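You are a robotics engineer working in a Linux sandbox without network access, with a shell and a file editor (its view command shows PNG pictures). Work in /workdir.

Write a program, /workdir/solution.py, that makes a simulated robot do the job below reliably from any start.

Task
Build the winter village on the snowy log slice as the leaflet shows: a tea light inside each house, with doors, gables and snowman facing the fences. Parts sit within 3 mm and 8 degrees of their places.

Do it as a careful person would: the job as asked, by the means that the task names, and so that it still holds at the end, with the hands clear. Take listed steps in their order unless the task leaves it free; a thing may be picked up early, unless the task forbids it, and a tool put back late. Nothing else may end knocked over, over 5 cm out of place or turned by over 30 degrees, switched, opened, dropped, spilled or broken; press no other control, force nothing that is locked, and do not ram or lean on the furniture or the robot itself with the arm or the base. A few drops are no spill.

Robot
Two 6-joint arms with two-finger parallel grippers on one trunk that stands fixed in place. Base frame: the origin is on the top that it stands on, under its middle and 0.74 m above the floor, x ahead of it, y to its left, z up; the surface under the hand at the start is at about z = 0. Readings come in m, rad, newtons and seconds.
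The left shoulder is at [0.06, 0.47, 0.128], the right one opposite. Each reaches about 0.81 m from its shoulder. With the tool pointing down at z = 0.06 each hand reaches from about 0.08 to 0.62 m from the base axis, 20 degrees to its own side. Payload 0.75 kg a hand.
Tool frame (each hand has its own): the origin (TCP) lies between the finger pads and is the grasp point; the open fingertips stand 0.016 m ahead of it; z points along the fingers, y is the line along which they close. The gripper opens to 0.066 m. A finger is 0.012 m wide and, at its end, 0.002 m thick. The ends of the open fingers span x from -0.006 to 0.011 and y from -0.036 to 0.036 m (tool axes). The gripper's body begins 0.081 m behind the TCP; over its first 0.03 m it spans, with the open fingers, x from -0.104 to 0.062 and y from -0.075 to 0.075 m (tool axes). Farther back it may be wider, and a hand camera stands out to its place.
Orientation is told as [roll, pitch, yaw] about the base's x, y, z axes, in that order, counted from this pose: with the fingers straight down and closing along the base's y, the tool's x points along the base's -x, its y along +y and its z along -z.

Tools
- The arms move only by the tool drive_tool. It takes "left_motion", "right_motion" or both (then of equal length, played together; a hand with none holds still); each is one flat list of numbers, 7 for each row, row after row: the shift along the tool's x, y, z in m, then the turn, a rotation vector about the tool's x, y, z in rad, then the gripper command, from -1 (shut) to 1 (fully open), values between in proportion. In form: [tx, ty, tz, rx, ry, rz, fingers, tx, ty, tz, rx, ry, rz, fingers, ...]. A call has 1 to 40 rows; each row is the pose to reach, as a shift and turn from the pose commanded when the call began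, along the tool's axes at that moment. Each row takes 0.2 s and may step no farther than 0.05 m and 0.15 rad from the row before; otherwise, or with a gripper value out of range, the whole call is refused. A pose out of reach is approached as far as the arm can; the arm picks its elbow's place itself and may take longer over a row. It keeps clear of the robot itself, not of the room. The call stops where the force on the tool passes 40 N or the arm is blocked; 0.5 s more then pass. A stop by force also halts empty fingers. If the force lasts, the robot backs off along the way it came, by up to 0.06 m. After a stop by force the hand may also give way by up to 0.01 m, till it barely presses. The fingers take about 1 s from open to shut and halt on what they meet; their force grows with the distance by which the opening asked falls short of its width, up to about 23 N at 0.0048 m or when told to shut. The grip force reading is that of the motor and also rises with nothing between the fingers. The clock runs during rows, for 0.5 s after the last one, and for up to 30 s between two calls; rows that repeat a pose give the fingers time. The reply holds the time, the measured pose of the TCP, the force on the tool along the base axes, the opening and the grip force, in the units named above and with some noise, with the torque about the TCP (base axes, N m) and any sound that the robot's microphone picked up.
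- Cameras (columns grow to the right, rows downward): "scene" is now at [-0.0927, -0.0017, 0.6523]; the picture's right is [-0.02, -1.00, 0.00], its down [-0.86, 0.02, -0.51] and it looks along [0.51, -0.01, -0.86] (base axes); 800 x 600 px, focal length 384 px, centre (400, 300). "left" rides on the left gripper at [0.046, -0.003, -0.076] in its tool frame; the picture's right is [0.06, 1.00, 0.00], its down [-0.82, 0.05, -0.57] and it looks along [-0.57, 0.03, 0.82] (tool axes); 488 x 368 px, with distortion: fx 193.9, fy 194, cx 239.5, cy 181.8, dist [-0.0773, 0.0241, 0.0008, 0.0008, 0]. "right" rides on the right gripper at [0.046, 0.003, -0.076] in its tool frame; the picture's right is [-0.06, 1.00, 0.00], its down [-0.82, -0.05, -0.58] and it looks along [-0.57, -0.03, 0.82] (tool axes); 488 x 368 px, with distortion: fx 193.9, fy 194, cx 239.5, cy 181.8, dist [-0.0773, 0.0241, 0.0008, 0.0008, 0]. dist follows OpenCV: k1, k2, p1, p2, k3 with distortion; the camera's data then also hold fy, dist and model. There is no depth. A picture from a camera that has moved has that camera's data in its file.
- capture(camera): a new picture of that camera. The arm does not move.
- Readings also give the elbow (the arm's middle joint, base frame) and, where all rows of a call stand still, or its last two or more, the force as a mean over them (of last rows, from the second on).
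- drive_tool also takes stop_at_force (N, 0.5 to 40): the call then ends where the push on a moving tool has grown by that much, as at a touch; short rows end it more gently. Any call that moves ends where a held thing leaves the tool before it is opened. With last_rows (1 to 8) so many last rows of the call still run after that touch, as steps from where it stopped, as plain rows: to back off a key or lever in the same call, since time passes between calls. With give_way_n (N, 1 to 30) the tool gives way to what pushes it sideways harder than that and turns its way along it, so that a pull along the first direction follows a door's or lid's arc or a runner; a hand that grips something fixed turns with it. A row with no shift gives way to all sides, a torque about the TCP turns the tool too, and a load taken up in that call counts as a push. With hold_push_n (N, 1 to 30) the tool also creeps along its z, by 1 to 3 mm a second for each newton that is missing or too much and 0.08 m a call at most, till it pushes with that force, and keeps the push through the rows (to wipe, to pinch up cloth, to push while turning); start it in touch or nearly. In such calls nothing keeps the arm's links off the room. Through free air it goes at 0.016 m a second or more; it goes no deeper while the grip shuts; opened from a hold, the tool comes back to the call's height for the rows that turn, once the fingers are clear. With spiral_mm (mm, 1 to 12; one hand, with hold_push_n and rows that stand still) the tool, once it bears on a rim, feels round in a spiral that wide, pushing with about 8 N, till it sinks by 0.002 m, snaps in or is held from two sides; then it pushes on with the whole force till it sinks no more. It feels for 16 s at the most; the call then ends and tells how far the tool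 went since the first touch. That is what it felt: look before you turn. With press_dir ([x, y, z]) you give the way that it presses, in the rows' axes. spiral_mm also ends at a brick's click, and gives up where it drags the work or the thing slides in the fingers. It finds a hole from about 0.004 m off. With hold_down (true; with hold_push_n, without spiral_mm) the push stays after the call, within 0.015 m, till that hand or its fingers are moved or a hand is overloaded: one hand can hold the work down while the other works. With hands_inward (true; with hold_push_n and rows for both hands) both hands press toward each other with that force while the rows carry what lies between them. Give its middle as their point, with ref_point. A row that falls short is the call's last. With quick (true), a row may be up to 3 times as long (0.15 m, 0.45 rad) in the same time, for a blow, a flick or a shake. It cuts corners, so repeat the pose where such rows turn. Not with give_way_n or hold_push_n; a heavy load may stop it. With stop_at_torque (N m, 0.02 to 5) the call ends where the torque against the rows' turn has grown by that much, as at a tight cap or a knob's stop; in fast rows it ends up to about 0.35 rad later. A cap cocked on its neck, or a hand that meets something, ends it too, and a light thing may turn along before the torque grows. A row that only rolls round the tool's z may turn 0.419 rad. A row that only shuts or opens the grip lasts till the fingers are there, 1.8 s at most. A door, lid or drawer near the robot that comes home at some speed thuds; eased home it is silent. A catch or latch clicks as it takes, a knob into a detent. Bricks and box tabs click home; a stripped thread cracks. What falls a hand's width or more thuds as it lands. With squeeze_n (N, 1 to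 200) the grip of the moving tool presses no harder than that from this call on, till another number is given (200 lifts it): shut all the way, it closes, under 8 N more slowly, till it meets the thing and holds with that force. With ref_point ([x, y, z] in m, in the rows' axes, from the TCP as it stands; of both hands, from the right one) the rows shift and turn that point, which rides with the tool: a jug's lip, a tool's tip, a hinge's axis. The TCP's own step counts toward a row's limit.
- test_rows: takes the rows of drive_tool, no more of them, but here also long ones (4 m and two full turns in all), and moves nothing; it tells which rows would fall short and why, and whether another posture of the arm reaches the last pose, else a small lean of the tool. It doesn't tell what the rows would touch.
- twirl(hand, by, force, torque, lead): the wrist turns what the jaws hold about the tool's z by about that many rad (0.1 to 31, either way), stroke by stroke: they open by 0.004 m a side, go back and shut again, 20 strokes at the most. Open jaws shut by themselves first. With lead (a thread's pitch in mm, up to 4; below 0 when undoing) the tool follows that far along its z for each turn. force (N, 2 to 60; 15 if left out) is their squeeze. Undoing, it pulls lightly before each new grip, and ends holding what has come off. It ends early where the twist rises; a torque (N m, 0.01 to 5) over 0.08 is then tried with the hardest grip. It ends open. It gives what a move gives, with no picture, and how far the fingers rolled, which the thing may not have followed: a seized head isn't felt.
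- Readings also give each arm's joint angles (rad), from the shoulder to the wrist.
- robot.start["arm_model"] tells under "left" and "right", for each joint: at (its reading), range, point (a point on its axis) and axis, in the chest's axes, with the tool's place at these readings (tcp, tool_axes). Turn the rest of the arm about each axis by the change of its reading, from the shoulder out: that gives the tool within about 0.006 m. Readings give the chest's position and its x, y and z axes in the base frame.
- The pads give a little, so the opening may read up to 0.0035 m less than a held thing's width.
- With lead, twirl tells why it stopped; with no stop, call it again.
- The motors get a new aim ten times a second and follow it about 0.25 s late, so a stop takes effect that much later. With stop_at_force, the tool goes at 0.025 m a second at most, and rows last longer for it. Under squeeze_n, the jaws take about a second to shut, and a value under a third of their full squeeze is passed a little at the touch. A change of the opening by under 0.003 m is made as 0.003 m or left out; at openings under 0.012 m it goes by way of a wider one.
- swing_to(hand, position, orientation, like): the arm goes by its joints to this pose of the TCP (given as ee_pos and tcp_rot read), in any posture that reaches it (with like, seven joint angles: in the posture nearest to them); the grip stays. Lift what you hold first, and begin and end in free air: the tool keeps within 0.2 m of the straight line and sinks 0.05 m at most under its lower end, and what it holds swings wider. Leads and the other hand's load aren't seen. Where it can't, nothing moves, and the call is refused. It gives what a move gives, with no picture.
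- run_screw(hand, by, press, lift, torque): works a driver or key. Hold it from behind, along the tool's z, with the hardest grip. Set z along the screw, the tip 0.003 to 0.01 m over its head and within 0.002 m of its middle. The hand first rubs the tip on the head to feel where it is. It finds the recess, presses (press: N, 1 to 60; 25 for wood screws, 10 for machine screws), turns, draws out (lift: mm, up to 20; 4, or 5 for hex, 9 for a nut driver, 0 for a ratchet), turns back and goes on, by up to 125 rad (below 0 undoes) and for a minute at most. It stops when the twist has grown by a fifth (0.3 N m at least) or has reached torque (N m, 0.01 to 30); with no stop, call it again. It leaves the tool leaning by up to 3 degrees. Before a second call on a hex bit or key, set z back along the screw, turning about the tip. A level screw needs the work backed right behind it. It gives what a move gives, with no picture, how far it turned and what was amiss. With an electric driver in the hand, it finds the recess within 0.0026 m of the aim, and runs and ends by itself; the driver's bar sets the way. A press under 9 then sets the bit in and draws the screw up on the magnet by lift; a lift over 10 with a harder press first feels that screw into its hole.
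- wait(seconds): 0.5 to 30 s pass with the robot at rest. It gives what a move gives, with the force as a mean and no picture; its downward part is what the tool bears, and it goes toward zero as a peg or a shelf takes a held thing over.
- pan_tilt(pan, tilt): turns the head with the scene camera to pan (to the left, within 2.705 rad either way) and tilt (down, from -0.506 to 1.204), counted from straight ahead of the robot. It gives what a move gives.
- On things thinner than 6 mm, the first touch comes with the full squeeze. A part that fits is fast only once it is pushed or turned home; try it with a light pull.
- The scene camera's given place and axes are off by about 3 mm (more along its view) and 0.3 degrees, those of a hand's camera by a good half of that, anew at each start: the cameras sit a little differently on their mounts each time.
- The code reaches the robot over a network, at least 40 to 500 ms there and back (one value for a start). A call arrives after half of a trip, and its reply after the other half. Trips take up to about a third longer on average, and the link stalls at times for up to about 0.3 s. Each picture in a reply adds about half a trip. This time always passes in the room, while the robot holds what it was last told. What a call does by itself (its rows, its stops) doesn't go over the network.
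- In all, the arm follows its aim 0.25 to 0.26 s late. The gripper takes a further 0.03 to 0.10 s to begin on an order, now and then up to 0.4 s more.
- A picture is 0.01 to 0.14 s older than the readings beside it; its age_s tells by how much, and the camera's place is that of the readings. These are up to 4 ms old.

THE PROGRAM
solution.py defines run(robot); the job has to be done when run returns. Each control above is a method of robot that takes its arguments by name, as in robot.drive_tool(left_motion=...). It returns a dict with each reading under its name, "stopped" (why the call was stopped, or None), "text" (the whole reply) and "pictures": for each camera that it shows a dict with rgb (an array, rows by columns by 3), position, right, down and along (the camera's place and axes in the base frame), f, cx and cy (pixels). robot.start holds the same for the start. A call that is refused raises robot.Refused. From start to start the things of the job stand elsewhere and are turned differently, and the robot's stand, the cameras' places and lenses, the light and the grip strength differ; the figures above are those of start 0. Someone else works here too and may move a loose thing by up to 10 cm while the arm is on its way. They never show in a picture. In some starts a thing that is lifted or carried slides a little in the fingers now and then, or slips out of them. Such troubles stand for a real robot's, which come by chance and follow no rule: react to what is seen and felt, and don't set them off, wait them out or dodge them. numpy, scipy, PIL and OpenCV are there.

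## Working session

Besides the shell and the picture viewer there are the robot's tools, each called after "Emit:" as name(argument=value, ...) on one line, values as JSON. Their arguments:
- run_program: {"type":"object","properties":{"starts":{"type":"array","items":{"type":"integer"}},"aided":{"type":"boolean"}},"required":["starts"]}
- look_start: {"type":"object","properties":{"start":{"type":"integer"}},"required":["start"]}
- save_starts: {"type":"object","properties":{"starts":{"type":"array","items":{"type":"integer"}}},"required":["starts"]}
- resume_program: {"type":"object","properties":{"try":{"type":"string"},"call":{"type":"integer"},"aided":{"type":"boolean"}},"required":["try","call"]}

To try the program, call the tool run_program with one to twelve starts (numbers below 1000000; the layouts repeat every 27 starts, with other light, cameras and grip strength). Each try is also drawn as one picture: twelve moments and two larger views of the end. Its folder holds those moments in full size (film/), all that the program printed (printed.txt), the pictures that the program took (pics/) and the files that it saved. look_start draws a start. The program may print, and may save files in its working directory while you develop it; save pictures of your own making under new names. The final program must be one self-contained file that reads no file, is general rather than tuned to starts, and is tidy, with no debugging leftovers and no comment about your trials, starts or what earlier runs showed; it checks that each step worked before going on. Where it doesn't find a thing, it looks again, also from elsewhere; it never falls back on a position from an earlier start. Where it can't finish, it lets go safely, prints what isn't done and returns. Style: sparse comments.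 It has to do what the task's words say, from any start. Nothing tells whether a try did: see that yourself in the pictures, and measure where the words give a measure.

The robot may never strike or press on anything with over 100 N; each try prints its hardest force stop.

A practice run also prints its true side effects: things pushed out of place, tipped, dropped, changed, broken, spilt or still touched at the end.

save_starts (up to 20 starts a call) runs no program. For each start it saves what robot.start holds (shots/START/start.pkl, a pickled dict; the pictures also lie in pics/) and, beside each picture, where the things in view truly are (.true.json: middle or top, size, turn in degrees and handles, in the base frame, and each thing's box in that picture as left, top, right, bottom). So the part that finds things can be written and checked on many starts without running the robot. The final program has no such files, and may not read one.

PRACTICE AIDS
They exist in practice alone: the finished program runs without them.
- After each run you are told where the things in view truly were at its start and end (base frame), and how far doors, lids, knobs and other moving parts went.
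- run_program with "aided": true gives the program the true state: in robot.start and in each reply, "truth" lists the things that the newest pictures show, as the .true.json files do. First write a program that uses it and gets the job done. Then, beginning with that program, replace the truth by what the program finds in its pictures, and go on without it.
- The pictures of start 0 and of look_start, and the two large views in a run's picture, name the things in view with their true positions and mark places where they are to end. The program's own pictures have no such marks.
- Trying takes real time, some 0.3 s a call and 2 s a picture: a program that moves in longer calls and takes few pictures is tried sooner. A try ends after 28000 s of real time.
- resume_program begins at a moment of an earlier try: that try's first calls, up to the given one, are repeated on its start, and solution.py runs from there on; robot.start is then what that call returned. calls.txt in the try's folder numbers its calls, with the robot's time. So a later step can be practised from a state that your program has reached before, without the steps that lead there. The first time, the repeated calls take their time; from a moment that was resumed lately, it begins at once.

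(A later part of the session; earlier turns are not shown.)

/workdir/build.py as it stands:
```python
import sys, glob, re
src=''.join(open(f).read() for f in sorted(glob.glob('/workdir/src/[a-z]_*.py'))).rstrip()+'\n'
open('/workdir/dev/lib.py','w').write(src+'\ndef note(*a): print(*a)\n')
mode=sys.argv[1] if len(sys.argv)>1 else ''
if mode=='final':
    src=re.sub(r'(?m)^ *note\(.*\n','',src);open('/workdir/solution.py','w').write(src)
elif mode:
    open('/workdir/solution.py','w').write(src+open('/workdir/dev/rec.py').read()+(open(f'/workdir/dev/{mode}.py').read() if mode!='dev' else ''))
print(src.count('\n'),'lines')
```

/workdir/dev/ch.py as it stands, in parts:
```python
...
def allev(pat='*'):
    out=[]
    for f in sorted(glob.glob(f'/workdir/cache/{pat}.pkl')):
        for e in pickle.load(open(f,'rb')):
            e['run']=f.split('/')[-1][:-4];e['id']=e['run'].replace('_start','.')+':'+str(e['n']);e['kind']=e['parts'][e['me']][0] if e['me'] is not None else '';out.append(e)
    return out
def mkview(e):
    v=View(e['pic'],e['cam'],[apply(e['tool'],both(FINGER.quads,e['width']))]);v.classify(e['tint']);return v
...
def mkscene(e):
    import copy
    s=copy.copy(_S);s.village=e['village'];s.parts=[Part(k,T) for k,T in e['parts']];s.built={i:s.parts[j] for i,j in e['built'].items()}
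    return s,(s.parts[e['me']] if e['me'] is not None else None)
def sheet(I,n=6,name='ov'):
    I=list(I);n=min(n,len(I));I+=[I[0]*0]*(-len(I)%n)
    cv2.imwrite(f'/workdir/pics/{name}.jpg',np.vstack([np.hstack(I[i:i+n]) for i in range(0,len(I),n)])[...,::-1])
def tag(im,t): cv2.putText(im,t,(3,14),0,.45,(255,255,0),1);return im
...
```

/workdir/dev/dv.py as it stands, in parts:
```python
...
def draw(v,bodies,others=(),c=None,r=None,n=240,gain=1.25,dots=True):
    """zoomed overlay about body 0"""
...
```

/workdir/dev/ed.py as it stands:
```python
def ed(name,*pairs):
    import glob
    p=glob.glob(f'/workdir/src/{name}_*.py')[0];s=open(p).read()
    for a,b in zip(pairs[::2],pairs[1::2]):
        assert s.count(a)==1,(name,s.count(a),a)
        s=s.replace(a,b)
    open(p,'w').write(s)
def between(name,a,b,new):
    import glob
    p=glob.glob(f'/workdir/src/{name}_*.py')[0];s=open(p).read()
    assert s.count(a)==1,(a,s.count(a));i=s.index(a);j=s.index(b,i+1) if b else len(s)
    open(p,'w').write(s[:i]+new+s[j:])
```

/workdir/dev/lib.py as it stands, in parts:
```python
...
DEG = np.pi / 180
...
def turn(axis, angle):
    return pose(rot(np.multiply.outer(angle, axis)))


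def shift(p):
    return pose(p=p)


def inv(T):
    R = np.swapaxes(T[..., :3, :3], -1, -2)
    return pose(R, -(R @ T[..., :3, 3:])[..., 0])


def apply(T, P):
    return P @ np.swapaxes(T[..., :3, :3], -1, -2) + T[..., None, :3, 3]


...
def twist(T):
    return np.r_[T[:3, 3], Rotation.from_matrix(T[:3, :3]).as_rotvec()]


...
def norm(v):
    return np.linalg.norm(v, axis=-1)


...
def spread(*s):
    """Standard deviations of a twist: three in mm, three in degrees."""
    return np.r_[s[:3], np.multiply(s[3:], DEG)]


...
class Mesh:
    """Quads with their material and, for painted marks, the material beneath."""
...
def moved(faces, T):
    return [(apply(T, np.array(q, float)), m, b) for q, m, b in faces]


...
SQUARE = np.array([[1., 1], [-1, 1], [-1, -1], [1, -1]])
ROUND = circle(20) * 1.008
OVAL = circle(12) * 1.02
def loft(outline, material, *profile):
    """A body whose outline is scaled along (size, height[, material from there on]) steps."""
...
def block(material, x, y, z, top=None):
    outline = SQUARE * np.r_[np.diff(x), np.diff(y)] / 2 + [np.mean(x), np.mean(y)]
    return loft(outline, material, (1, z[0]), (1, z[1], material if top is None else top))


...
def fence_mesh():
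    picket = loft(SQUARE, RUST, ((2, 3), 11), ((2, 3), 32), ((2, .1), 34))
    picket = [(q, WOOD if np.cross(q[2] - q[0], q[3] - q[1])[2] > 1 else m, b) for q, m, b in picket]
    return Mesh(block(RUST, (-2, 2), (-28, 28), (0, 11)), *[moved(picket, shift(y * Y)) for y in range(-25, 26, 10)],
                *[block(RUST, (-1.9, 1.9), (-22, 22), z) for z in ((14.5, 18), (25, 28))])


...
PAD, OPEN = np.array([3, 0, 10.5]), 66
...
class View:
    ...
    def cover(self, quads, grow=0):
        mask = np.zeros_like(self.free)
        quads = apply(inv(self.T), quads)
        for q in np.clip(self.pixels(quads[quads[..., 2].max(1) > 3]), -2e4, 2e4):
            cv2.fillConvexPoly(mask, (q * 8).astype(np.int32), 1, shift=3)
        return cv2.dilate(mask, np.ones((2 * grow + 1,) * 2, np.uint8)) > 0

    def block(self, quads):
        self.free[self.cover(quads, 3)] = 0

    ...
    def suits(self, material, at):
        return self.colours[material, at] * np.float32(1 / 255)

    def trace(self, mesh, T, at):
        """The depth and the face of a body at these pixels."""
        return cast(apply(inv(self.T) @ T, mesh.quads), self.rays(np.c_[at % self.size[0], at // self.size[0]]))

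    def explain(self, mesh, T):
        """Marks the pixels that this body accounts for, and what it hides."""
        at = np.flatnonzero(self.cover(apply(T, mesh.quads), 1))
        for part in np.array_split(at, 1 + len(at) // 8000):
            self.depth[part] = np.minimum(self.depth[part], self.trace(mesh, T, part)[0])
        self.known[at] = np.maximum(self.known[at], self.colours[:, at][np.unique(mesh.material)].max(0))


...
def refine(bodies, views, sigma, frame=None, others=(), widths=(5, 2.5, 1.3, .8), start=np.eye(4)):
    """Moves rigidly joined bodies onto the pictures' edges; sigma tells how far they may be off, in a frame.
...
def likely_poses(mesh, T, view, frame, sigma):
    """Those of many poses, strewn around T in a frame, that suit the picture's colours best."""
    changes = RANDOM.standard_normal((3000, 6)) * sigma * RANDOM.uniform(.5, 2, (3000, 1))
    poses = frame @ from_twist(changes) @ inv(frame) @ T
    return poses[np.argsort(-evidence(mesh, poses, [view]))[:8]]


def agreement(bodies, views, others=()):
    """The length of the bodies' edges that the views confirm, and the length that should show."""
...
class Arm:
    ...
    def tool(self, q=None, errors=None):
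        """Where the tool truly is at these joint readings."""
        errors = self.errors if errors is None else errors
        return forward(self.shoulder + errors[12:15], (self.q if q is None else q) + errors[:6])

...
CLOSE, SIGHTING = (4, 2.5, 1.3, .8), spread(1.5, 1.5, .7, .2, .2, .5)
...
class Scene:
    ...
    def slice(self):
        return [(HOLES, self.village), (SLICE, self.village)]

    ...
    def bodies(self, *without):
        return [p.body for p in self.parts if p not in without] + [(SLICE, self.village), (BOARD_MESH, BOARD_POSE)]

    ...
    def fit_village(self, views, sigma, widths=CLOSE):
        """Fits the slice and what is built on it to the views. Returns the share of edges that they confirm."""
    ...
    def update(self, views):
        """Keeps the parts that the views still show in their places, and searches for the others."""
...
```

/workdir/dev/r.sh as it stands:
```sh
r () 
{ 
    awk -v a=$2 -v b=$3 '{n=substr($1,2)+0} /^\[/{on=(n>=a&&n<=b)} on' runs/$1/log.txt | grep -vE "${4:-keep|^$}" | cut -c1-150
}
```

View /workdir/pics/ov.jpg

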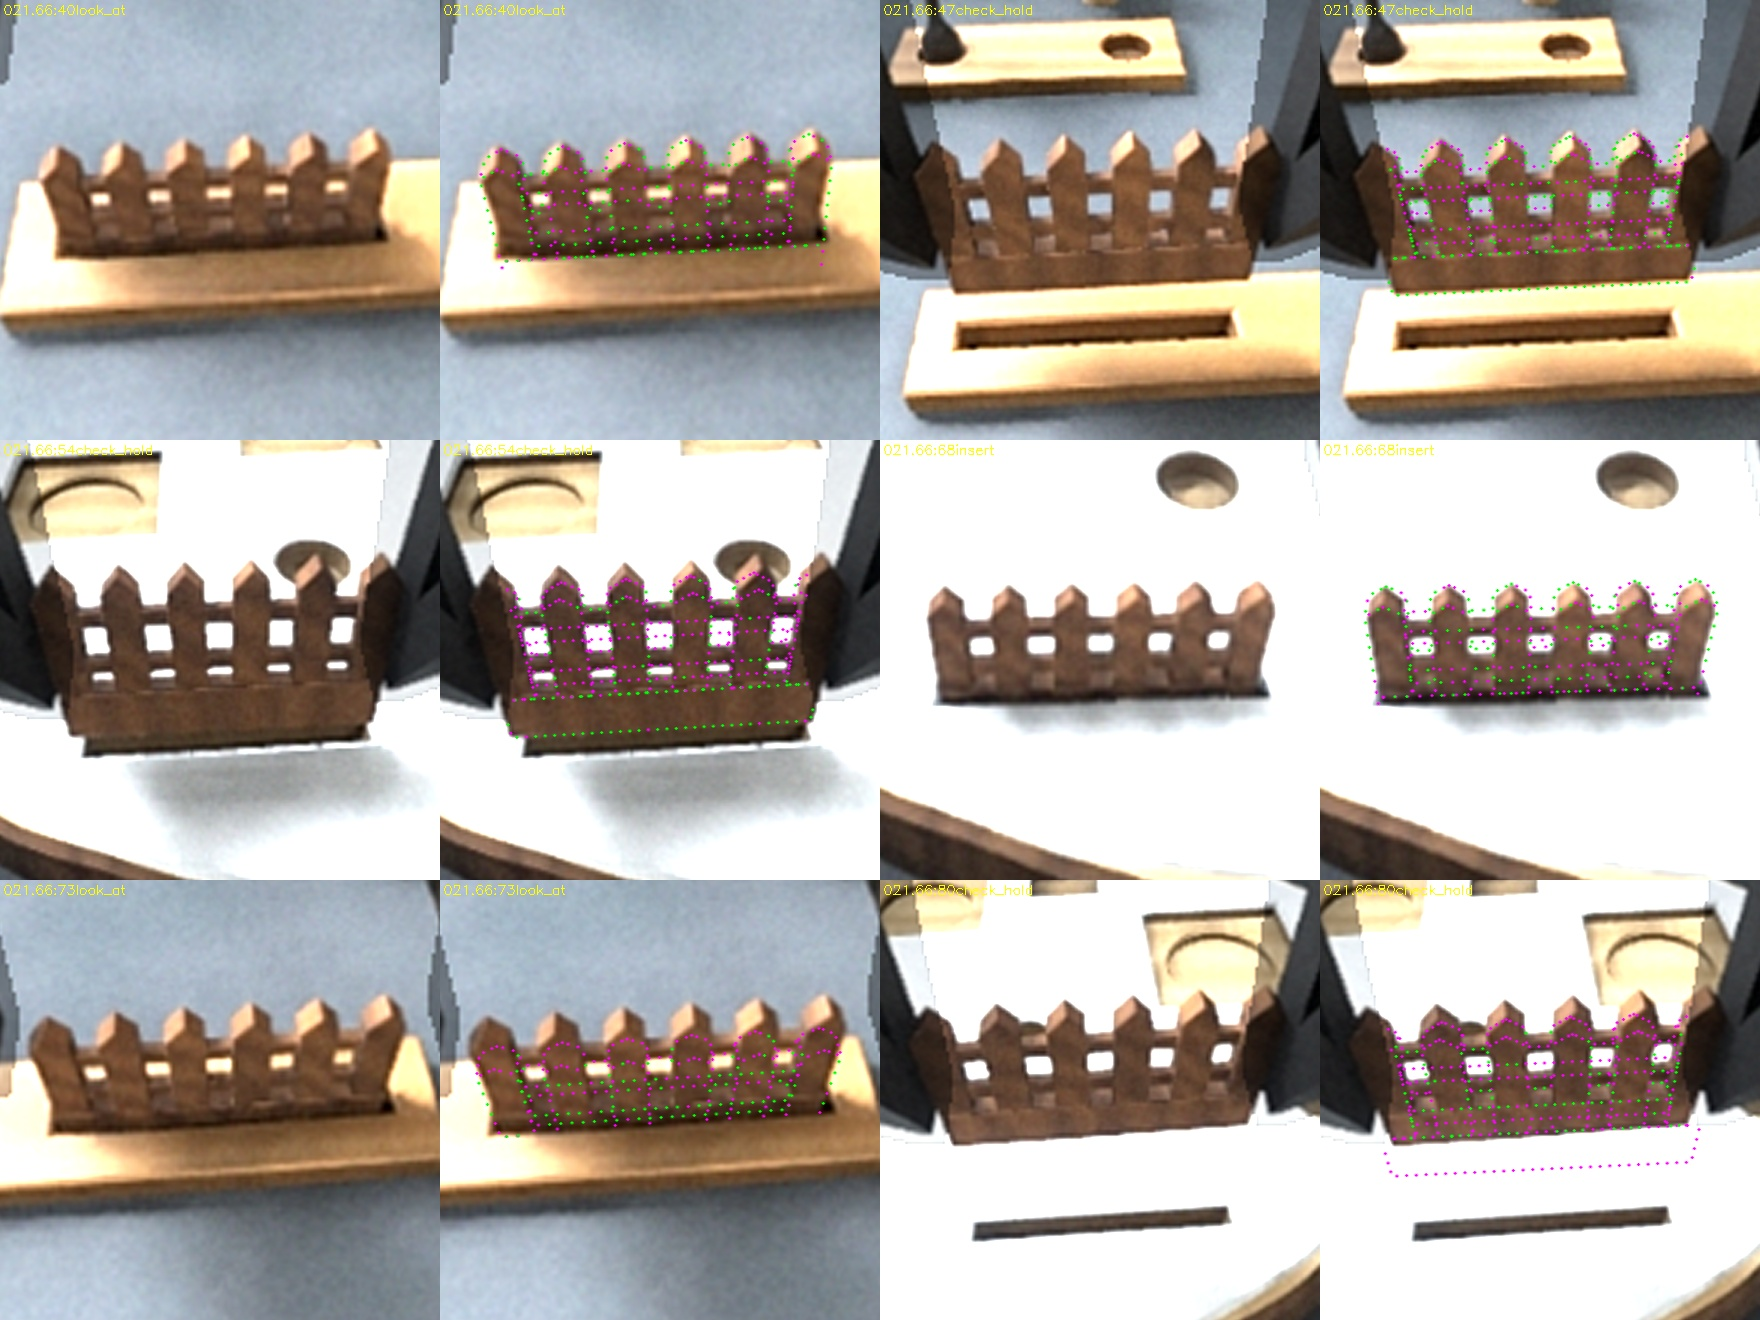

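```bash
cd /workdir && cat > dev/m15.py <<'E'
from ch import *
lib.note=lambda *a:None
def make(p):
    picket = loft(SQUARE, RUST, ((p[0], p[1]), p[4]), ((p[0], p[1]), p[2]), ((p[0], .1), p[3]))[:-2]
    picket = [(q, WOOD if np.cross(q[2] - q[0], q[3] - q[1])[2] > 1 else m, b) for q, m, b in picket]
    ys=np.linspace(-p[9], p[9], 6)
    return Mesh(block(RUST, (-2, 2), (-28, 28), (0, p[4])), *[moved(picket, shift(y * Y)) for y in ys],
                *[block(RUST, (-p[10], p[10]), (a+p[1]-1, b-p[1]+1), z) for z in ((p[5], p[6]), (p[7], p[8])) for a,b in zip(ys,ys[1:])])
p=np.array([1.5,3,30,34,10.5,14.5,17.5,25,28,25,1.]);G=[]
for e in allev('021*'):
    if e['kind']!='fence': continue
    sc,me=mkscene(e);G.append([me.T,[mkview(e)],sc.bodies(me),e])
def score(p):
    m=make(p);return np.divide(*sum(agreement([(m,T)],V,o) for T,V,o,_ in G))
for step in (1,.6,.4,.3):
    m=make(p)
    for g in G: g[0]=refine([(m,g[0])],g[1],spread(1,1,.7,1,1,1),None,g[2],CLOSE[1:])[0]@g[0]
    s=score(p);print(round(s,3),p)
    for i in range(len(p)):
        if i==3: continue
        d=np.eye(len(p))[i]*step*(.5 if p[i]<10 else 1)
        for sg in (1,-1):
            moved_=False
            while (t:=score(p+sg*d))>s+.0015: p,s,moved_=p+sg*d,t,True
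            if moved_: break
print(round(s,3),p);m=make(p)
sheet([tag(draw(V[0],[(m,T)],o,n=440,gain=1.7),e['id']+e['who'][0]) for T,V,o,e in G[:16:2]],4)
E
dev/py m15.py
```

```text
0.422 [ 1.5  3.  30.  34.  10.5 14.5 17.5 25.  28.  25.   1. ]
0.487 [ 2.   3.  31.  34.  10.5 14.5 17.5 25.  28.  25.   1. ]
0.496 [ 2.   3.  31.  34.  10.5 14.5 17.5 25.  27.4 25.   1. ]
0.498 [ 2.   3.  31.  34.  10.5 14.5 17.5 25.  27.4 25.   0.8]
0.498 [ 2.   3.  31.  34.  10.5 14.5 17.5 25.  27.4 25.   0.8]
```

View /workdir/pics/ov.jpg

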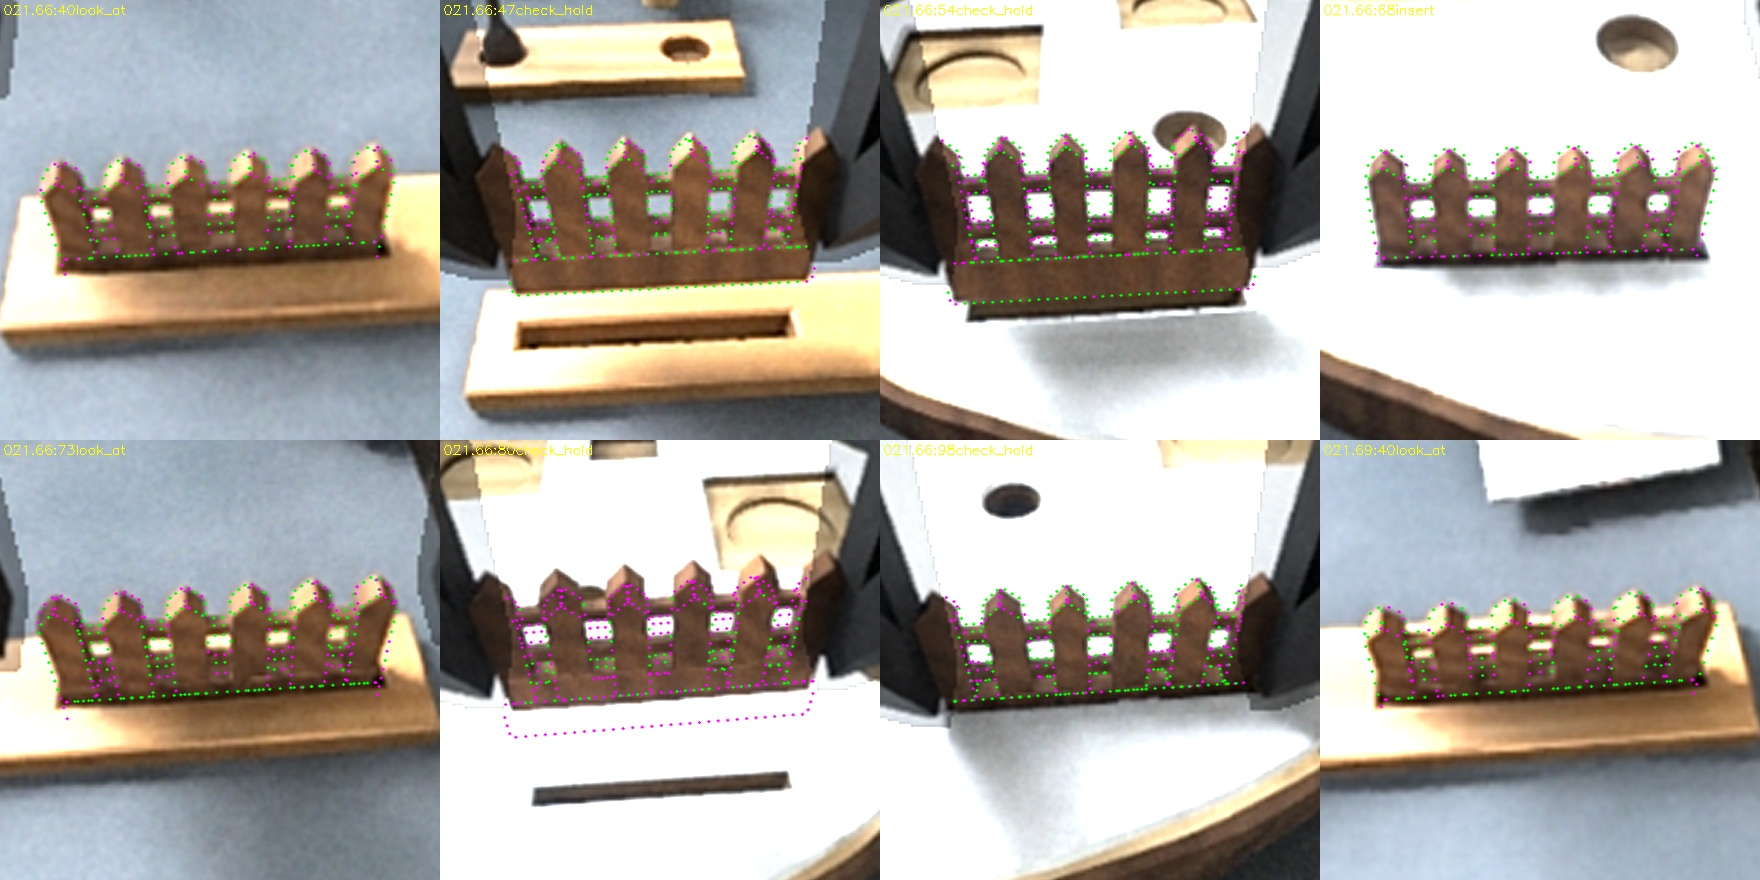

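```bash
cd /workdir && cat > /tmp/e.py <<'E'
from ed import *
between('b',"def fence_mesh","MESHES =",'''def fence_mesh():
    picket = loft(SQUARE, RUST, ((2, 3), 10.5), ((2, 3), 31), ((2, .1), 34))[:-2]
    picket = [(q, WOOD if np.cross(q[2] - q[0], q[3] - q[1])[2] > 1 else m, b) for q, m, b in picket]
    return Mesh(block(RUST, (-2, 2), (-28, 28), (0, 10.5)), *[moved(picket, shift(y * Y)) for y in range(-25, 26, 10)],
                *[block(RUST, (-.9, .9), (y - 3, y + 3), z) for z in ((14.5, 17.5), (24.8, 27.5)) for y in range(-20, 21, 10)])


''')
E
dev/py /tmp/e.py; python build.py; rm cache/017_start[012].pkl; time ( (for s in 5 6 9; do dev/py cache.py 019_start$s; done) > /tmp/a.txt 2>&1 &  (for s in 11 23 4; do dev/py cache.py 019_start$s; done) > /tmp/b.txt 2>&1; wait); cat /tmp/a.txt /tmp/b.txt; du -sh cache runs; df -h /workdir | tail -1
```

```text
1853 lines
019_start5 220 716 716
019_start6 240 798 798
019_start9 203 699 699
019_start11 236 797 797
019_start23 201 717 717
019_start4 155 441 441
1.9G	cache
4.0G	runs
/dev/vda        252G  7.7G   74G  10% /
real	2m57.235s
user	5m45.578s
sys	0m4.158s
```

```bash
cd /workdir && cat > dev/h1.py <<'E'
from ch import *
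import sys
lib.note=lambda *a:None
def fill(mesh,T,view):
    at=np.flatnonzero(view.cover(apply(T,mesh.solid),1))[::3]
    depth,face=view.trace(mesh,T,at);seen=depth<view.depth[at]+2;at=at[seen]
    s,k=view.suits(mesh.material[face[seen]],at),view.known[at]/255
    return np.array([(s*(1-k)).sum(),(k*(1-s)).sum(),((1-k)*(1-s)).sum(),(s*k).sum()])
out=[]
for f in sorted(glob.glob('/workdir/cache/0*.pkl'))[int(sys.argv[1])::2]:
  for e in allev(f.split('/')[-1][:-4]):
    if e['who'][0]!='check_hold' or e['kind']=='fence' and e['run']<'021' or e['width']<1: continue
    sc,part=mkscene(e);view=mkview(e);tool=e['tool'];others,pads,taken=sc.bodies(part),tool@shift(PAD),tool@e['as_taken'];m=part.mesh
    t=time.time();sc.fit_village([view],SIGHTING) if e['who'][1]=='insert' else 0;others=sc.bodies(part)
    for b in sc.slice()[:1]+others: view.explain(*b)
    def fit(start,sigma,widths):
        T=refine([(m,start)],[view],sigma,pads,others,widths)[0]@start
        return T,agreement([(m,T)],[view],others),fill(m,T,view)
    C=[fit(taken,spread(.7,.5,.5,.7,.7,1),CLOSE[1:]),fit(taken,spread(3,1,4,3,10,3),(6,*CLOSE))]
    starts=likely_poses(m,taken,view,pads,spread(4,1,5,4,25,5))[:5];swings=pads@turn(Y,np.array([-20,-10,10,20])*DEG)@inv(pads)@taken
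    C+=[fit(s,spread(3,1,3,3,8,3),CLOSE) for s in (*starts,*swings)]
    out.append(dict(id=e['id'],kind=e['kind'],who=e['who'][1],pads=pads,taken=taken,C=C,due=agreement([(m,taken)],[view],others)[1],t=time.time()-t))
pickle.dump(out,open(f'/workdir/cache/h1_{sys.argv[1]}.out','wb'));print(len(out),np.mean([o['t'] for o in out]))
E
time dev/two h1.py
```

```text
564 0.21257479985555014
417 0.2133316696404839
real	2m12.340s
user	3m47.233s
sys	0m1.859s
```

```bash
cd /workdir && cat > dev/h2.py <<'E'
from ch import *
import sys,collections
O=sum((pickle.load(open(f'/workdir/cache/h1_{i}.out','rb')) for i in (0,1)),[])
W=float(sys.argv[1]);S=collections.defaultdict(list);L=[]
for o in O:
    tw=np.array([twist(inv(o['pads'])@c[0]@inv(o['taken'])@o['pads']) for c in o['C']])
    e=np.array([c[1][0]/max(c[1][1],.85*o['due']) for c in o['C']])-norm(tw/spread(300,50,300,200,700,200))
    F=np.array([c[2] for c in o['C']]);c=F@[1,-1,-.3,0]/max(F[0].sum(),1)
    bonus=np.eye(len(e))[0]*.08
    old=(e+bonus)[:2 if max(e[:2])>=.45 else None].argmax();new=(e+W*c+bonus).argmax()
    S[o['kind']].append([e[new],c[new],*(F[new]/F[new].sum())])
    d=norm(o['C'][old][0][:3,3]-o['C'][new][0][:3,3])
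    o.update(old=old,new=new)
    if d>2: L.append(o);print(o['id'],o['kind'],o['who'],'old',old,(tw[old]/spread(1,1,1,1,1,1))[[0,2,4]].round(),f'{e[old]:.2f} {c[old]:.2f} new',new,(tw[new]/spread(1,1,1,1,1,1))[[0,2,4]].round(),f'{e[new]:.2f} {c[new]:.2f}')
if len(sys.argv)>2:
    for k,v in S.items(): print(k,len(v),np.median(v,0),np.min(v,0)[:2])
pickle.dump(L,open('/tmp/L.pkl','wb'))
E
dev/py h2.py .6 1
```

```text
017.3:215 red roof pick old 0 [-1. -0.  1.] 0.56 0.75 new 8 [0. 2. 8.] 0.73 0.75
017.3:583 lamp insert old 0 [-0. -0.  1.] 0.42 0.21 new 2 [-4. 10.  5.] 0.53 0.29
018.0:260 white roof pick old 0 [ 0.  1. -1.] 0.70 0.91 new 9 [ 2.  5. 15.] 0.80 0.91
018.0:440 green fir pick old 0 [ 1. -0. -1.] 0.51 0.81 new 1 [ 2. -4. -2.] 0.58 0.85
018.0:474 teal fir pick old 0 [0. 0. 0.] 0.48 0.67 new 3 [ 0. -0.  7.] 0.55 0.71
018.0:541 teal fir insert old 0 [ 1. -0. -1.] 0.43 0.90 new 8 [ 3. -2.  0.] 0.50 0.93
019.23:294 white roof insert old 0 [ 0.  1. -1.] 0.54 0.08 new 9 [ 3.  5. 20.] 0.64 0.08
019.5:454 green fir insert old 0 [-1.  0.  0.] 0.35 0.66 new 7 [ -2.  -3. -25.] 0.42 0.69
019.5:466 green fir insert old 1 [-0. -4. -6.] 0.40 0.45 new 0 [-1.  0. -0.] 0.31 0.47
019.5:550 green fir insert old 0 [ 0. -0. -0.] 0.46 0.50 new 9 [ 1. -4. -2.] 0.55 0.50
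021.69:46 fence pick old 1 [-2. -2.  2.] 0.46 0.40 new 6 [-3. -1. -3.] 0.59 0.47
017.7:486 green fir pick old 0 [ 1. -0.  0.] 0.47 0.82 new 8 [  1.  -3. -12.] 0.54 0.83
017.7:545 green fir pick old 0 [-0. -0. -0.] 0.47 0.81 new 8 [  1.  -3. -11.] 0.58 0.85
017.7:579 teal fir insert old 0 [ 0.  0. -0.] 0.46 0.76 new 8 [ 2. -4. -2.] 0.57 0.78
018.17:409 green fir pick old 0 [-0. -0.  0.] 0.50 0.64 new 1 [ 1. -4. -2.] 0.58 0.68
018.3:260 red roof pick old 0 [-2. -0.  1.] 0.57 0.75 new 9 [-0.  3.  9.] 0.71 0.75
018.8:350 white roof insert old 0 [ 0.  1. -1.] 0.56 0.04 new 9 [ 2.  6. 19.] 0.68 0.04
019.6:87 tea light insert old 1 [ 1. -1. -3.] 0.48 0.03 new 5 [  1.   1. -25.] 0.53 0.03
tea light 182 [0.68 0.08 0.25 0.11 0.17 0.43] [ 0.34 -0.3 ]
red house 60 [0.75 0.94 0.96 0.01 0.01 0.01] [0.68 0.71]
white house 98 [0.76 0.69 0.72 0.02 0.01 0.21] [0.55 0.06]
blue house 59 [0.78 0.9  0.93 0.02 0.01 0.02] [0.68 0.73]
red roof 54 [0.72 0.41 0.43 0.   0.   0.52] [ 0.33 -0.12]
white roof 56 [0.71 0.04 0.05 0.01 0.   0.86] [ 0.57 -0.23]
blue roof 70 [0.67 0.28 0.29 0.   0.   0.7 ] [ 0.58 -0.08]
tower 58 [0.77 0.46 0.55 0.05 0.05 0.28] [0.67 0.16]
spire 63 [0.54 0.53 0.72 0.13 0.09 0.02] [0.42 0.39]
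green fir 118 [0.52 0.57 0.65 0.05 0.08 0.23] [0.31 0.2 ]
teal fir 50 [0.56 0.7  0.75 0.04 0.05 0.16] [0.39 0.62]
lamp 52 [0.62 0.23 0.41 0.17 0.06 0.33] [ 0.36 -0.09]
snowman 43 [0.5  0.21 0.42 0.17 0.09 0.27] [ 0.37 -0.43]
fence 18 [0.52 0.16 0.38 0.21 0.03 0.38] [ 0.37 -0.37]
```

```bash
cd /workdir && source dev/r.sh; r 019_start5 438 479 "keep|settle|village|^$" | cut -c1-130; cat > dev/h3.py <<'E'
from ch import *
import sys
O={o['id']:o for i in (0,1) for o in pickle.load(open(f'/workdir/cache/h1_{i}.out','rb'))};I=[]
for a in sys.argv[1:]:
    run,ns=a.split(':');lo,hi=(map(int,ns.split('-')) if '-' in ns else (int(ns),)*2)
    for e in allev(run.replace('.','_start')):
        if lo<=e['n']<=hi and e['me'] is not None:
            sc,p=mkscene(e);T=O[e['id']]['C'][0][0] if e['id'] in O else p.T
            I.append(tag(draw(mkview(e),[(p.mesh,T)],sc.bodies(p),n=330,gain=1.7,r=p.mesh.radius*1.4),e['id']+e['who'][0]))
sheet(I,5)
E
dev/py h3.py 019.5:440-493
```

```text
[439] hold green fir [-0.5 0.1 -0.2 0.9 0.1 -0.8] 0.52 [-0.1 0.1 -1.8 2.0 -0.3 0.6] 0.50 34.60
[439] PLAN 12 green fir 2.18 True left 35.60 49.60 <298.0 307.8 73.9 yaw 49.1 tilt 30.3> <291.7 112.4 73.2 yaw 14.2 tilt 30.6>
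[441] hold green fir [-0.3 -0.6 -0.5 -0.0 -0.1 0.3] 0.46 [0.1 -0.4 -3.7 0.7 0.2 -0.1] 0.46 34.60
[443] hold green fir [-0.4 -0.3 0.1 0.4 -0.0 -0.3] 0.41 [-0.3 -0.3 -0.8 0.8 0.1 -0.0] 0.41 34.60
[444] lower 2 2.24 0.91 0.70 False [293.1 113.1]
[445] lower 1 3.98 2.52 1.90 False [292.5 113.3]
[446] lower 1 5.72 3.02 4.60 True [293.5 113.1]
[447] lower 11 5.72 4.52 1.30 False [294.2 113.1]
[448] lower 1 7.46 5.52 1.80 False [294.3 112.8]
[449] lower 1 9.20 6.51 1.70 False [294.2 113.1]
[450] lower 1 10.93 9.83 1.60 False [293.9 113.2]
[451] lower 1 12.67 10.53 1.30 False [293.9 113.2]
[452] lower 1 14.41 11.13 3.00 True [294.2 113.3]
[454] hold green fir [-0.6 -0.1 0.2 0.1 0.1 -0.5] 0.33 [-2.3 1.0 -3.4 -1.1 -24.4 -1.4] 0.43 34.60
[454] PECK green fir 0 [-0.3 -0.2 -0.0 -0.3 -0.1 -0.3] [279.5 108.5] 10 [13.0 4.7 5.0 8.3 -23.2 1.7]
[455] PLAN 12 green fir 4.51 True left 35.60 49.60 <291.8 112.1 70.7 yaw 15.4 tilt 30.4> <291.8 112.2 68.7 yaw -30.9 tilt 5.6>
[457] hold green fir [0.4 -0.1 0.0 0.5 -0.3 -0.2] 0.39 [0.6 -0.7 -2.7 0.5 -6.1 -0.3] 0.44 34.60
[460] hold green fir [0.2 -0.1 0.1 0.6 -0.1 -0.2] 0.35 [3.9 -1.2 1.0 3.7 22.6 0.8] 0.37 34.60
[462] lower 2 2.34 -2.03 5.20 True [292.7 111.6]
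[463] lower 11 2.34 -0.31 5.40 True [293.6 112.5]
[464] lower 11 2.34 0.41 4.20 True [293.1 112.9]
[466] hold green fir [-0.8 0.2 0.2 1.2 -0.3 -0.2] 0.31 [-0.4 0.3 -3.9 2.0 -5.6 1.3] 0.40 34.60
[466] PECK green fir 0 [0.7 -0.4 -0.1 -0.5 -0.7 -0.0] [288.9 114.8] 10 [3.8 -1.8 14.2 -3.7 -3.6 -1.9]
[468] hold green fir [-0.1 -0.4 -0.0 0.4 -0.2 0.1] 0.44 [-0.2 -0.5 -0.3 0.4 -1.3 1.0] 0.45 34.20
[470] lower 2 2.35 -3.17 5.90 True [294.4 111.4]
[471] lower 11 2.35 0.17 5.30 True [295.9 113.2]
[472] lower 11 2.35 1.26 3.40 False [296.2 113.2]
[473] lower 1 4.20 1.25 5.00 True [296.1 113.1]
[475] hold green fir [0.1 0.2 0.1 0.2 -0.1 -0.0] 0.08 [-4.5 0.4 -2.5 0.8 -12.3 -0.1] 0.36 32.30
[475] PECK green fir 1 [0.2 0.1 -0.0 -0.4 -0.2 0.1] [283.7 116.7] 10 [12.1 -3.5 10.7 -6.4 -11.1 0.2]
[476] PLAN 12 green fir 7.93 True left 33.30 47.30 <296.5 111.4 72.5 yaw -29.3 tilt 2.2> <293.6 114.5 62.9 yaw -179.7 tilt 11.9>
[478] hold green fir [-0.2 -0.1 -0.3 0.2 -0.1 0.1] 0.54 [0.2 0.2 -2.6 -0.8 -3.3 0.6] 0.59 32.30
```

View /workdir/pics/ov.jpg

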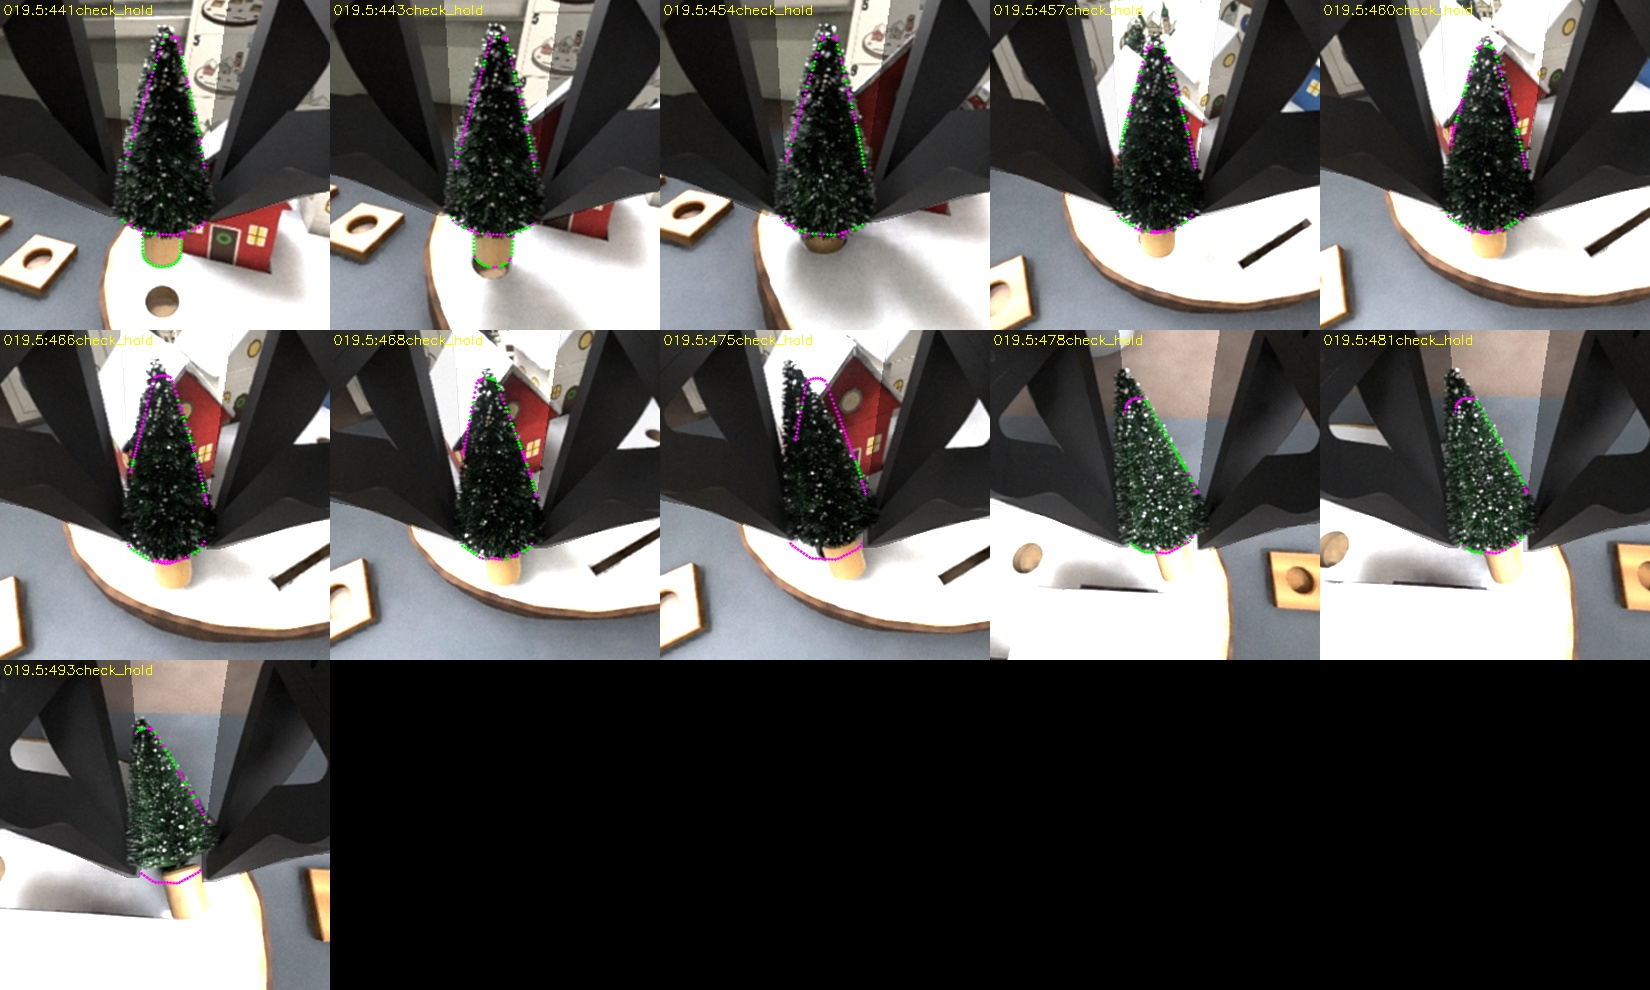

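```bash
cd /workdir && cat > dev/sl.py <<'E'
import re,sys,glob,numpy as np
n=0
for f in sorted(sum((glob.glob(f'/workdir/runs/{a}*/log.txt') for a in sys.argv[1:]),[])):
    prev=''
    for l in open(f):
        m=re.match(r'\[(\d+)\] hold (.*?) \[(.*?)\] (\S+) \[(.*?)\] (\S+) (\S+)',l)
        if m:
            n+=1
            if float(m[6])>float(m[4])+.08 and not (m[2]=='fence' and f.split('/')[3]<'021'): print(f.split('/')[3].replace('_start','.')+':'+m[1],prev[:5],m[2],np.array(m[5].split(),float).round().astype(int),m[4],m[6])
        w=l.split()
        if len(w)>1 and w[1]!='village': prev=w[1]
print(n)
E
python dev/sl.py 018 019 021 | awk '{$1=$1};1' | sort -k2,2 -k3,4 | paste - - | column -t -s$'\t' | cut -c1-170
```

```text
bash: column: command not found
```

```bash
cd /workdir && python dev/sl.py 018 019 021 | awk '{$1=$1};1' | sort -k2,2 -k3,4 | paste - - | cut -c1-170
```

```text
965	018.3:232 PLAN blue house [ 0 0 3 0 -2 0] 0.65 0.74
019.11:284 PLAN blue roof [ 0 0 5 -1 -2 0] 0.56 0.69	021.70:49 PLAN fence [-3 0 -2 0 -4 0] 0.21 0.35
021.73:49 PLAN fence [-3 0 -2 0 -3 0] 0.30 0.46	021.73:73 PLAN fence [-3 0 -2 0 0 0] 0.27 0.45
021.66:80 PLAN fence [-4 0 -2 0 1 -1] 0.25 0.44	021.67:49 PLAN fence [-4 0 -1 0 1 0] 0.19 0.31
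021.74:49 PLAN fence [0 0 5 0 1 1] 0.30 0.43	018.7:377 PLAN green fir [ 1 0 -4 0 0 -1] 0.44 0.58
018.8:472 PLAN green fir [ 1 0 -4 -1 -1 -1] 0.45 0.56	019.11:501 PLAN green fir [ 1 0 -4 0 -3 0] 0.45 0.57
019.5:415 PLAN green fir [ 1 0 -4 0 -2 -1] 0.54 0.63	019.5:550 PLAN green fir [ 1 0 -4 -1 -2 2] 0.46 0.55
019.17:220 PLAN red roof [0 0 6 0 1 0] 0.30 0.59	019.9:311 PLAN red roof [-3 0 4 0 1 0] 0.35 0.49
018.0:350 PLAN spire [ 0 0 3 0 -2 -1] 0.48 0.57	019.17:326 PLAN spire [ 1 0 6 0 2 -1] 0.35 0.50
019.23:526 PLAN teal fir [ 1 0 -3 0 -5 0] 0.48 0.57	021.68:76 grip fence [-3 0 -2 0 0 0] 0.28 0.40
021.69:46 grip fence [-3 0 -1 -1 -3 0] 0.34 0.49	021.72:47 grip fence [-3 0 -2 0 -2 -1] 0.32 0.42
021.74:47 grip fence [-3 0 -2 0 -1 -1] 0.32 0.45	018.0:373 grip green fir [ 1 0 -3 2 -1 -4] 0.47 0.57
018.0:404 grip green fir [ 2 0 -6 5 -2 -4] 0.24 0.53	018.0:440 grip green fir [ 1 0 -4 1 -1 0] 0.47 0.56
018.17:409 grip green fir [ 1 0 -4 0 -1 0] 0.47 0.57	018.7:404 grip green fir [ 1 0 -5 4 1 1] 0.42 0.57
018.3:553 grip teal fir [ 1 0 -4 2 -5 0] 0.39 0.53	018.7:436 grip teal fir [ 1 0 -4 0 -5 1] 0.42 0.57
018.8:497 grip teal fir [ 1 0 -2 3 -7 -1] 0.36 0.51	019.11:554 grip teal fir [ 1 0 -3 1 -6 0] 0.59 0.74
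019.5:576 grip teal fir [ 2 0 -4 4 -6 -1] 0.38 0.54	019.6:512 grip teal fir [ 1 0 -4 1 -7 0] 0.45 0.60
019.9:523 grip teal fir [ 1 0 -4 1 -6 0] 0.41 0.54	018.3:330 lower blue roof [ 0 0 0 1 -7 0] 0.49 0.64
019.23:350 lower blue roof [ 1 0 -2 1 -8 0] 0.46 0.65	018.0:418 lower green fir [-2 -2 -2 9 6 -8] 0.08 0.58
018.3:508 lower green fir [ 1 0 -2 -1 -5 0] 0.39 0.48	019.5:454 lower green fir [ -2 1 -3 -1 -24 -1] 0.33 0.43
019.5:466 lower green fir [ 0 0 -4 2 -6 1] 0.31 0.40	019.5:475 lower green fir [ -4 0 -2 1 -12 0] 0.08 0.36
019.5:493 lower green fir [-4 -1 -1 2 -2 0] 0.29 0.45	019.17:339 lower spire [ 0 0 0 1 -12 1] 0.29 0.51
019.17:350 lower spire [ 0 0 -1 -1 10 0] 0.45 0.64	019.17:370 lower spire [ 0 0 -1 0 -12 0] 0.31 0.52
018.7:64 lower tea light [ 2 0 -3 0 -2 0] 0.49 0.61	019.6:87 lower tea light [ 1 0 -1 -1 -4 0] 0.38 0.49
018.0:530 lower teal fir [ 3 0 -3 2 5 3] 0.43 0.57	018.0:541 lower teal fir [ 3 0 -3 -1 1 1] 0.39 0.49
019.17:310 lower tower [0 0 1 1 6 0] 0.68 0.78	018.0:272 lower white roof [ 0 0 -2 2 -10 0] 0.57 0.65
021.69:92 settl fence [-1 0 -3 -1 -6 2] 0.29 0.40	021.66:54 settl fence [-3 0 -3 0 6 1] 0.26 0.38
018.0:533 settl teal fir [0 1 1 2 9 2] 0.30 0.55	
```

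```bash
cd /workdir && cat > dev/m16.py <<'E'
from ch import *
import sys
lib.note=lambda *a:None
kind=('green fir','teal fir')[int(sys.argv[1])];c=FIR if kind=='green fir' else TEAL
def make(p): return Mesh(loft(ROUND, WOOD, (p[8], 0), (p[8], p[0])),loft(OVAL, c, (p[1], p[2]), (p[3], p[4]), (p[5], (p[4]+p[7])/2), (p[6], p[7])), trust=.5)
p0=np.array([17.5,12.6,21,18,25.7,10.8,2,82.5,8] if c==FIR else [17.5,10,21,14.5,25.7,8.7,2,60,8.]);A=[]
for f in sorted(glob.glob('/workdir/cache/01[89]*.pkl')):
    A+=[e for e in allev(f.split('/')[-1][:-4]) if e['kind']==kind and e['who'][1]=='pick']
I=[]
for who in ('look_at','check_hold'):
    G=[];p=p0
    for e in A:
        sc,me=mkscene(e)
        if e['who'][0]==who and me.T[2,2]>.98: G.append([me.T,[mkview(e)],sc.bodies(me),e,me.T])
    G=G[1::2][:14] if who=='look_at' else G[:14]
    def score(p):
        m=make(p);return np.divide(*sum(agreement([(m,T)],V,o) for T,V,o,*_ in G))
    for step in (1.5,1,.6):
        m=make(p)
        for g in G: g[0]=refine([(m,g[4])],g[1],spread(1.5,1.5,.3,.1,.1,1) if who=='look_at' else spread(.5,.5,.3,3,1.5,3),None if who=='look_at' else g[3]['tool']@shift(PAD),g[2],CLOSE)[0]@g[4]
        s=score(p)
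        if step==1.5: print(kind,who,len(G),round(s,3))
        for i in range(len(p)):
            d=np.eye(len(p))[i]*step*(.5 if p[i]<15 else 1)
            for sg in (1,-1):
                moved_=False
                while (t:=score(p+sg*d))>s+.002: p,s,moved_=p+sg*d,t,True
                if moved_: break
    print(round(s,3),p);m=make(p)
    if who!='look_at': sheet([tag(draw(V[0],[(m,T)],o,n=330,gain=1.7,r=m.radius*1.3),e['id']) for T,V,o,e,_ in G[:10:2]],5,'f'+sys.argv[1])
E
dev/two m16.py; python -c "
import cv2,numpy as np
cv2.imwrite('/workdir/pics/ov.jpg',np.vstack([cv2.imread(f'/workdir/pics/f{i}.jpg') for i in (0,1)]))"
```

```text
green fir look_at 14 0.517
0.517 [17.5 12.6 21.  18.  25.7 10.8  2.  82.5  8. ]
green fir check_hold 14 0.519
0.571 [19.   12.6  21.   18.   25.7  11.85  2.5  82.5   8.  ]
teal fir look_at 8 0.587
0.661 [19.   11.5  21.   14.5  25.7   8.7   2.   60.    7.55]
teal fir check_hold 8 0.501
0.638 [22.6  12.   21.   16.25 28.2   8.7   2.   60.    8.  ]Traceback (most recent call last):
  File "<string>", line 3, in <module>
    cv2.imwrite('/workdir/pics/ov.jpg',np.vstack([cv2.imread(f'/workdir/pics/f{i}.jpg') for i in (0,1)]))
                                       ~~~~~~~~~^^^^^^^^^^^^^^^^^^^^^^^^^^^^^^^^^^^^^^^^^^^^^^^^^^^^^^^^
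    return _nx.concatenate(arrs, 0, dtype=dtype, casting=casting)
           ~~~~~~~~~~~~~~~^^^^^^^^^^^^^^^^^^^^^^^^^^^^^^^^^^^^^^^
ValueError: all the input array dimensions except for the concatenation axis must match exactly, but along dimension 1, the array at index 0 has size 1650 and the array at index 1 has size 1320
```

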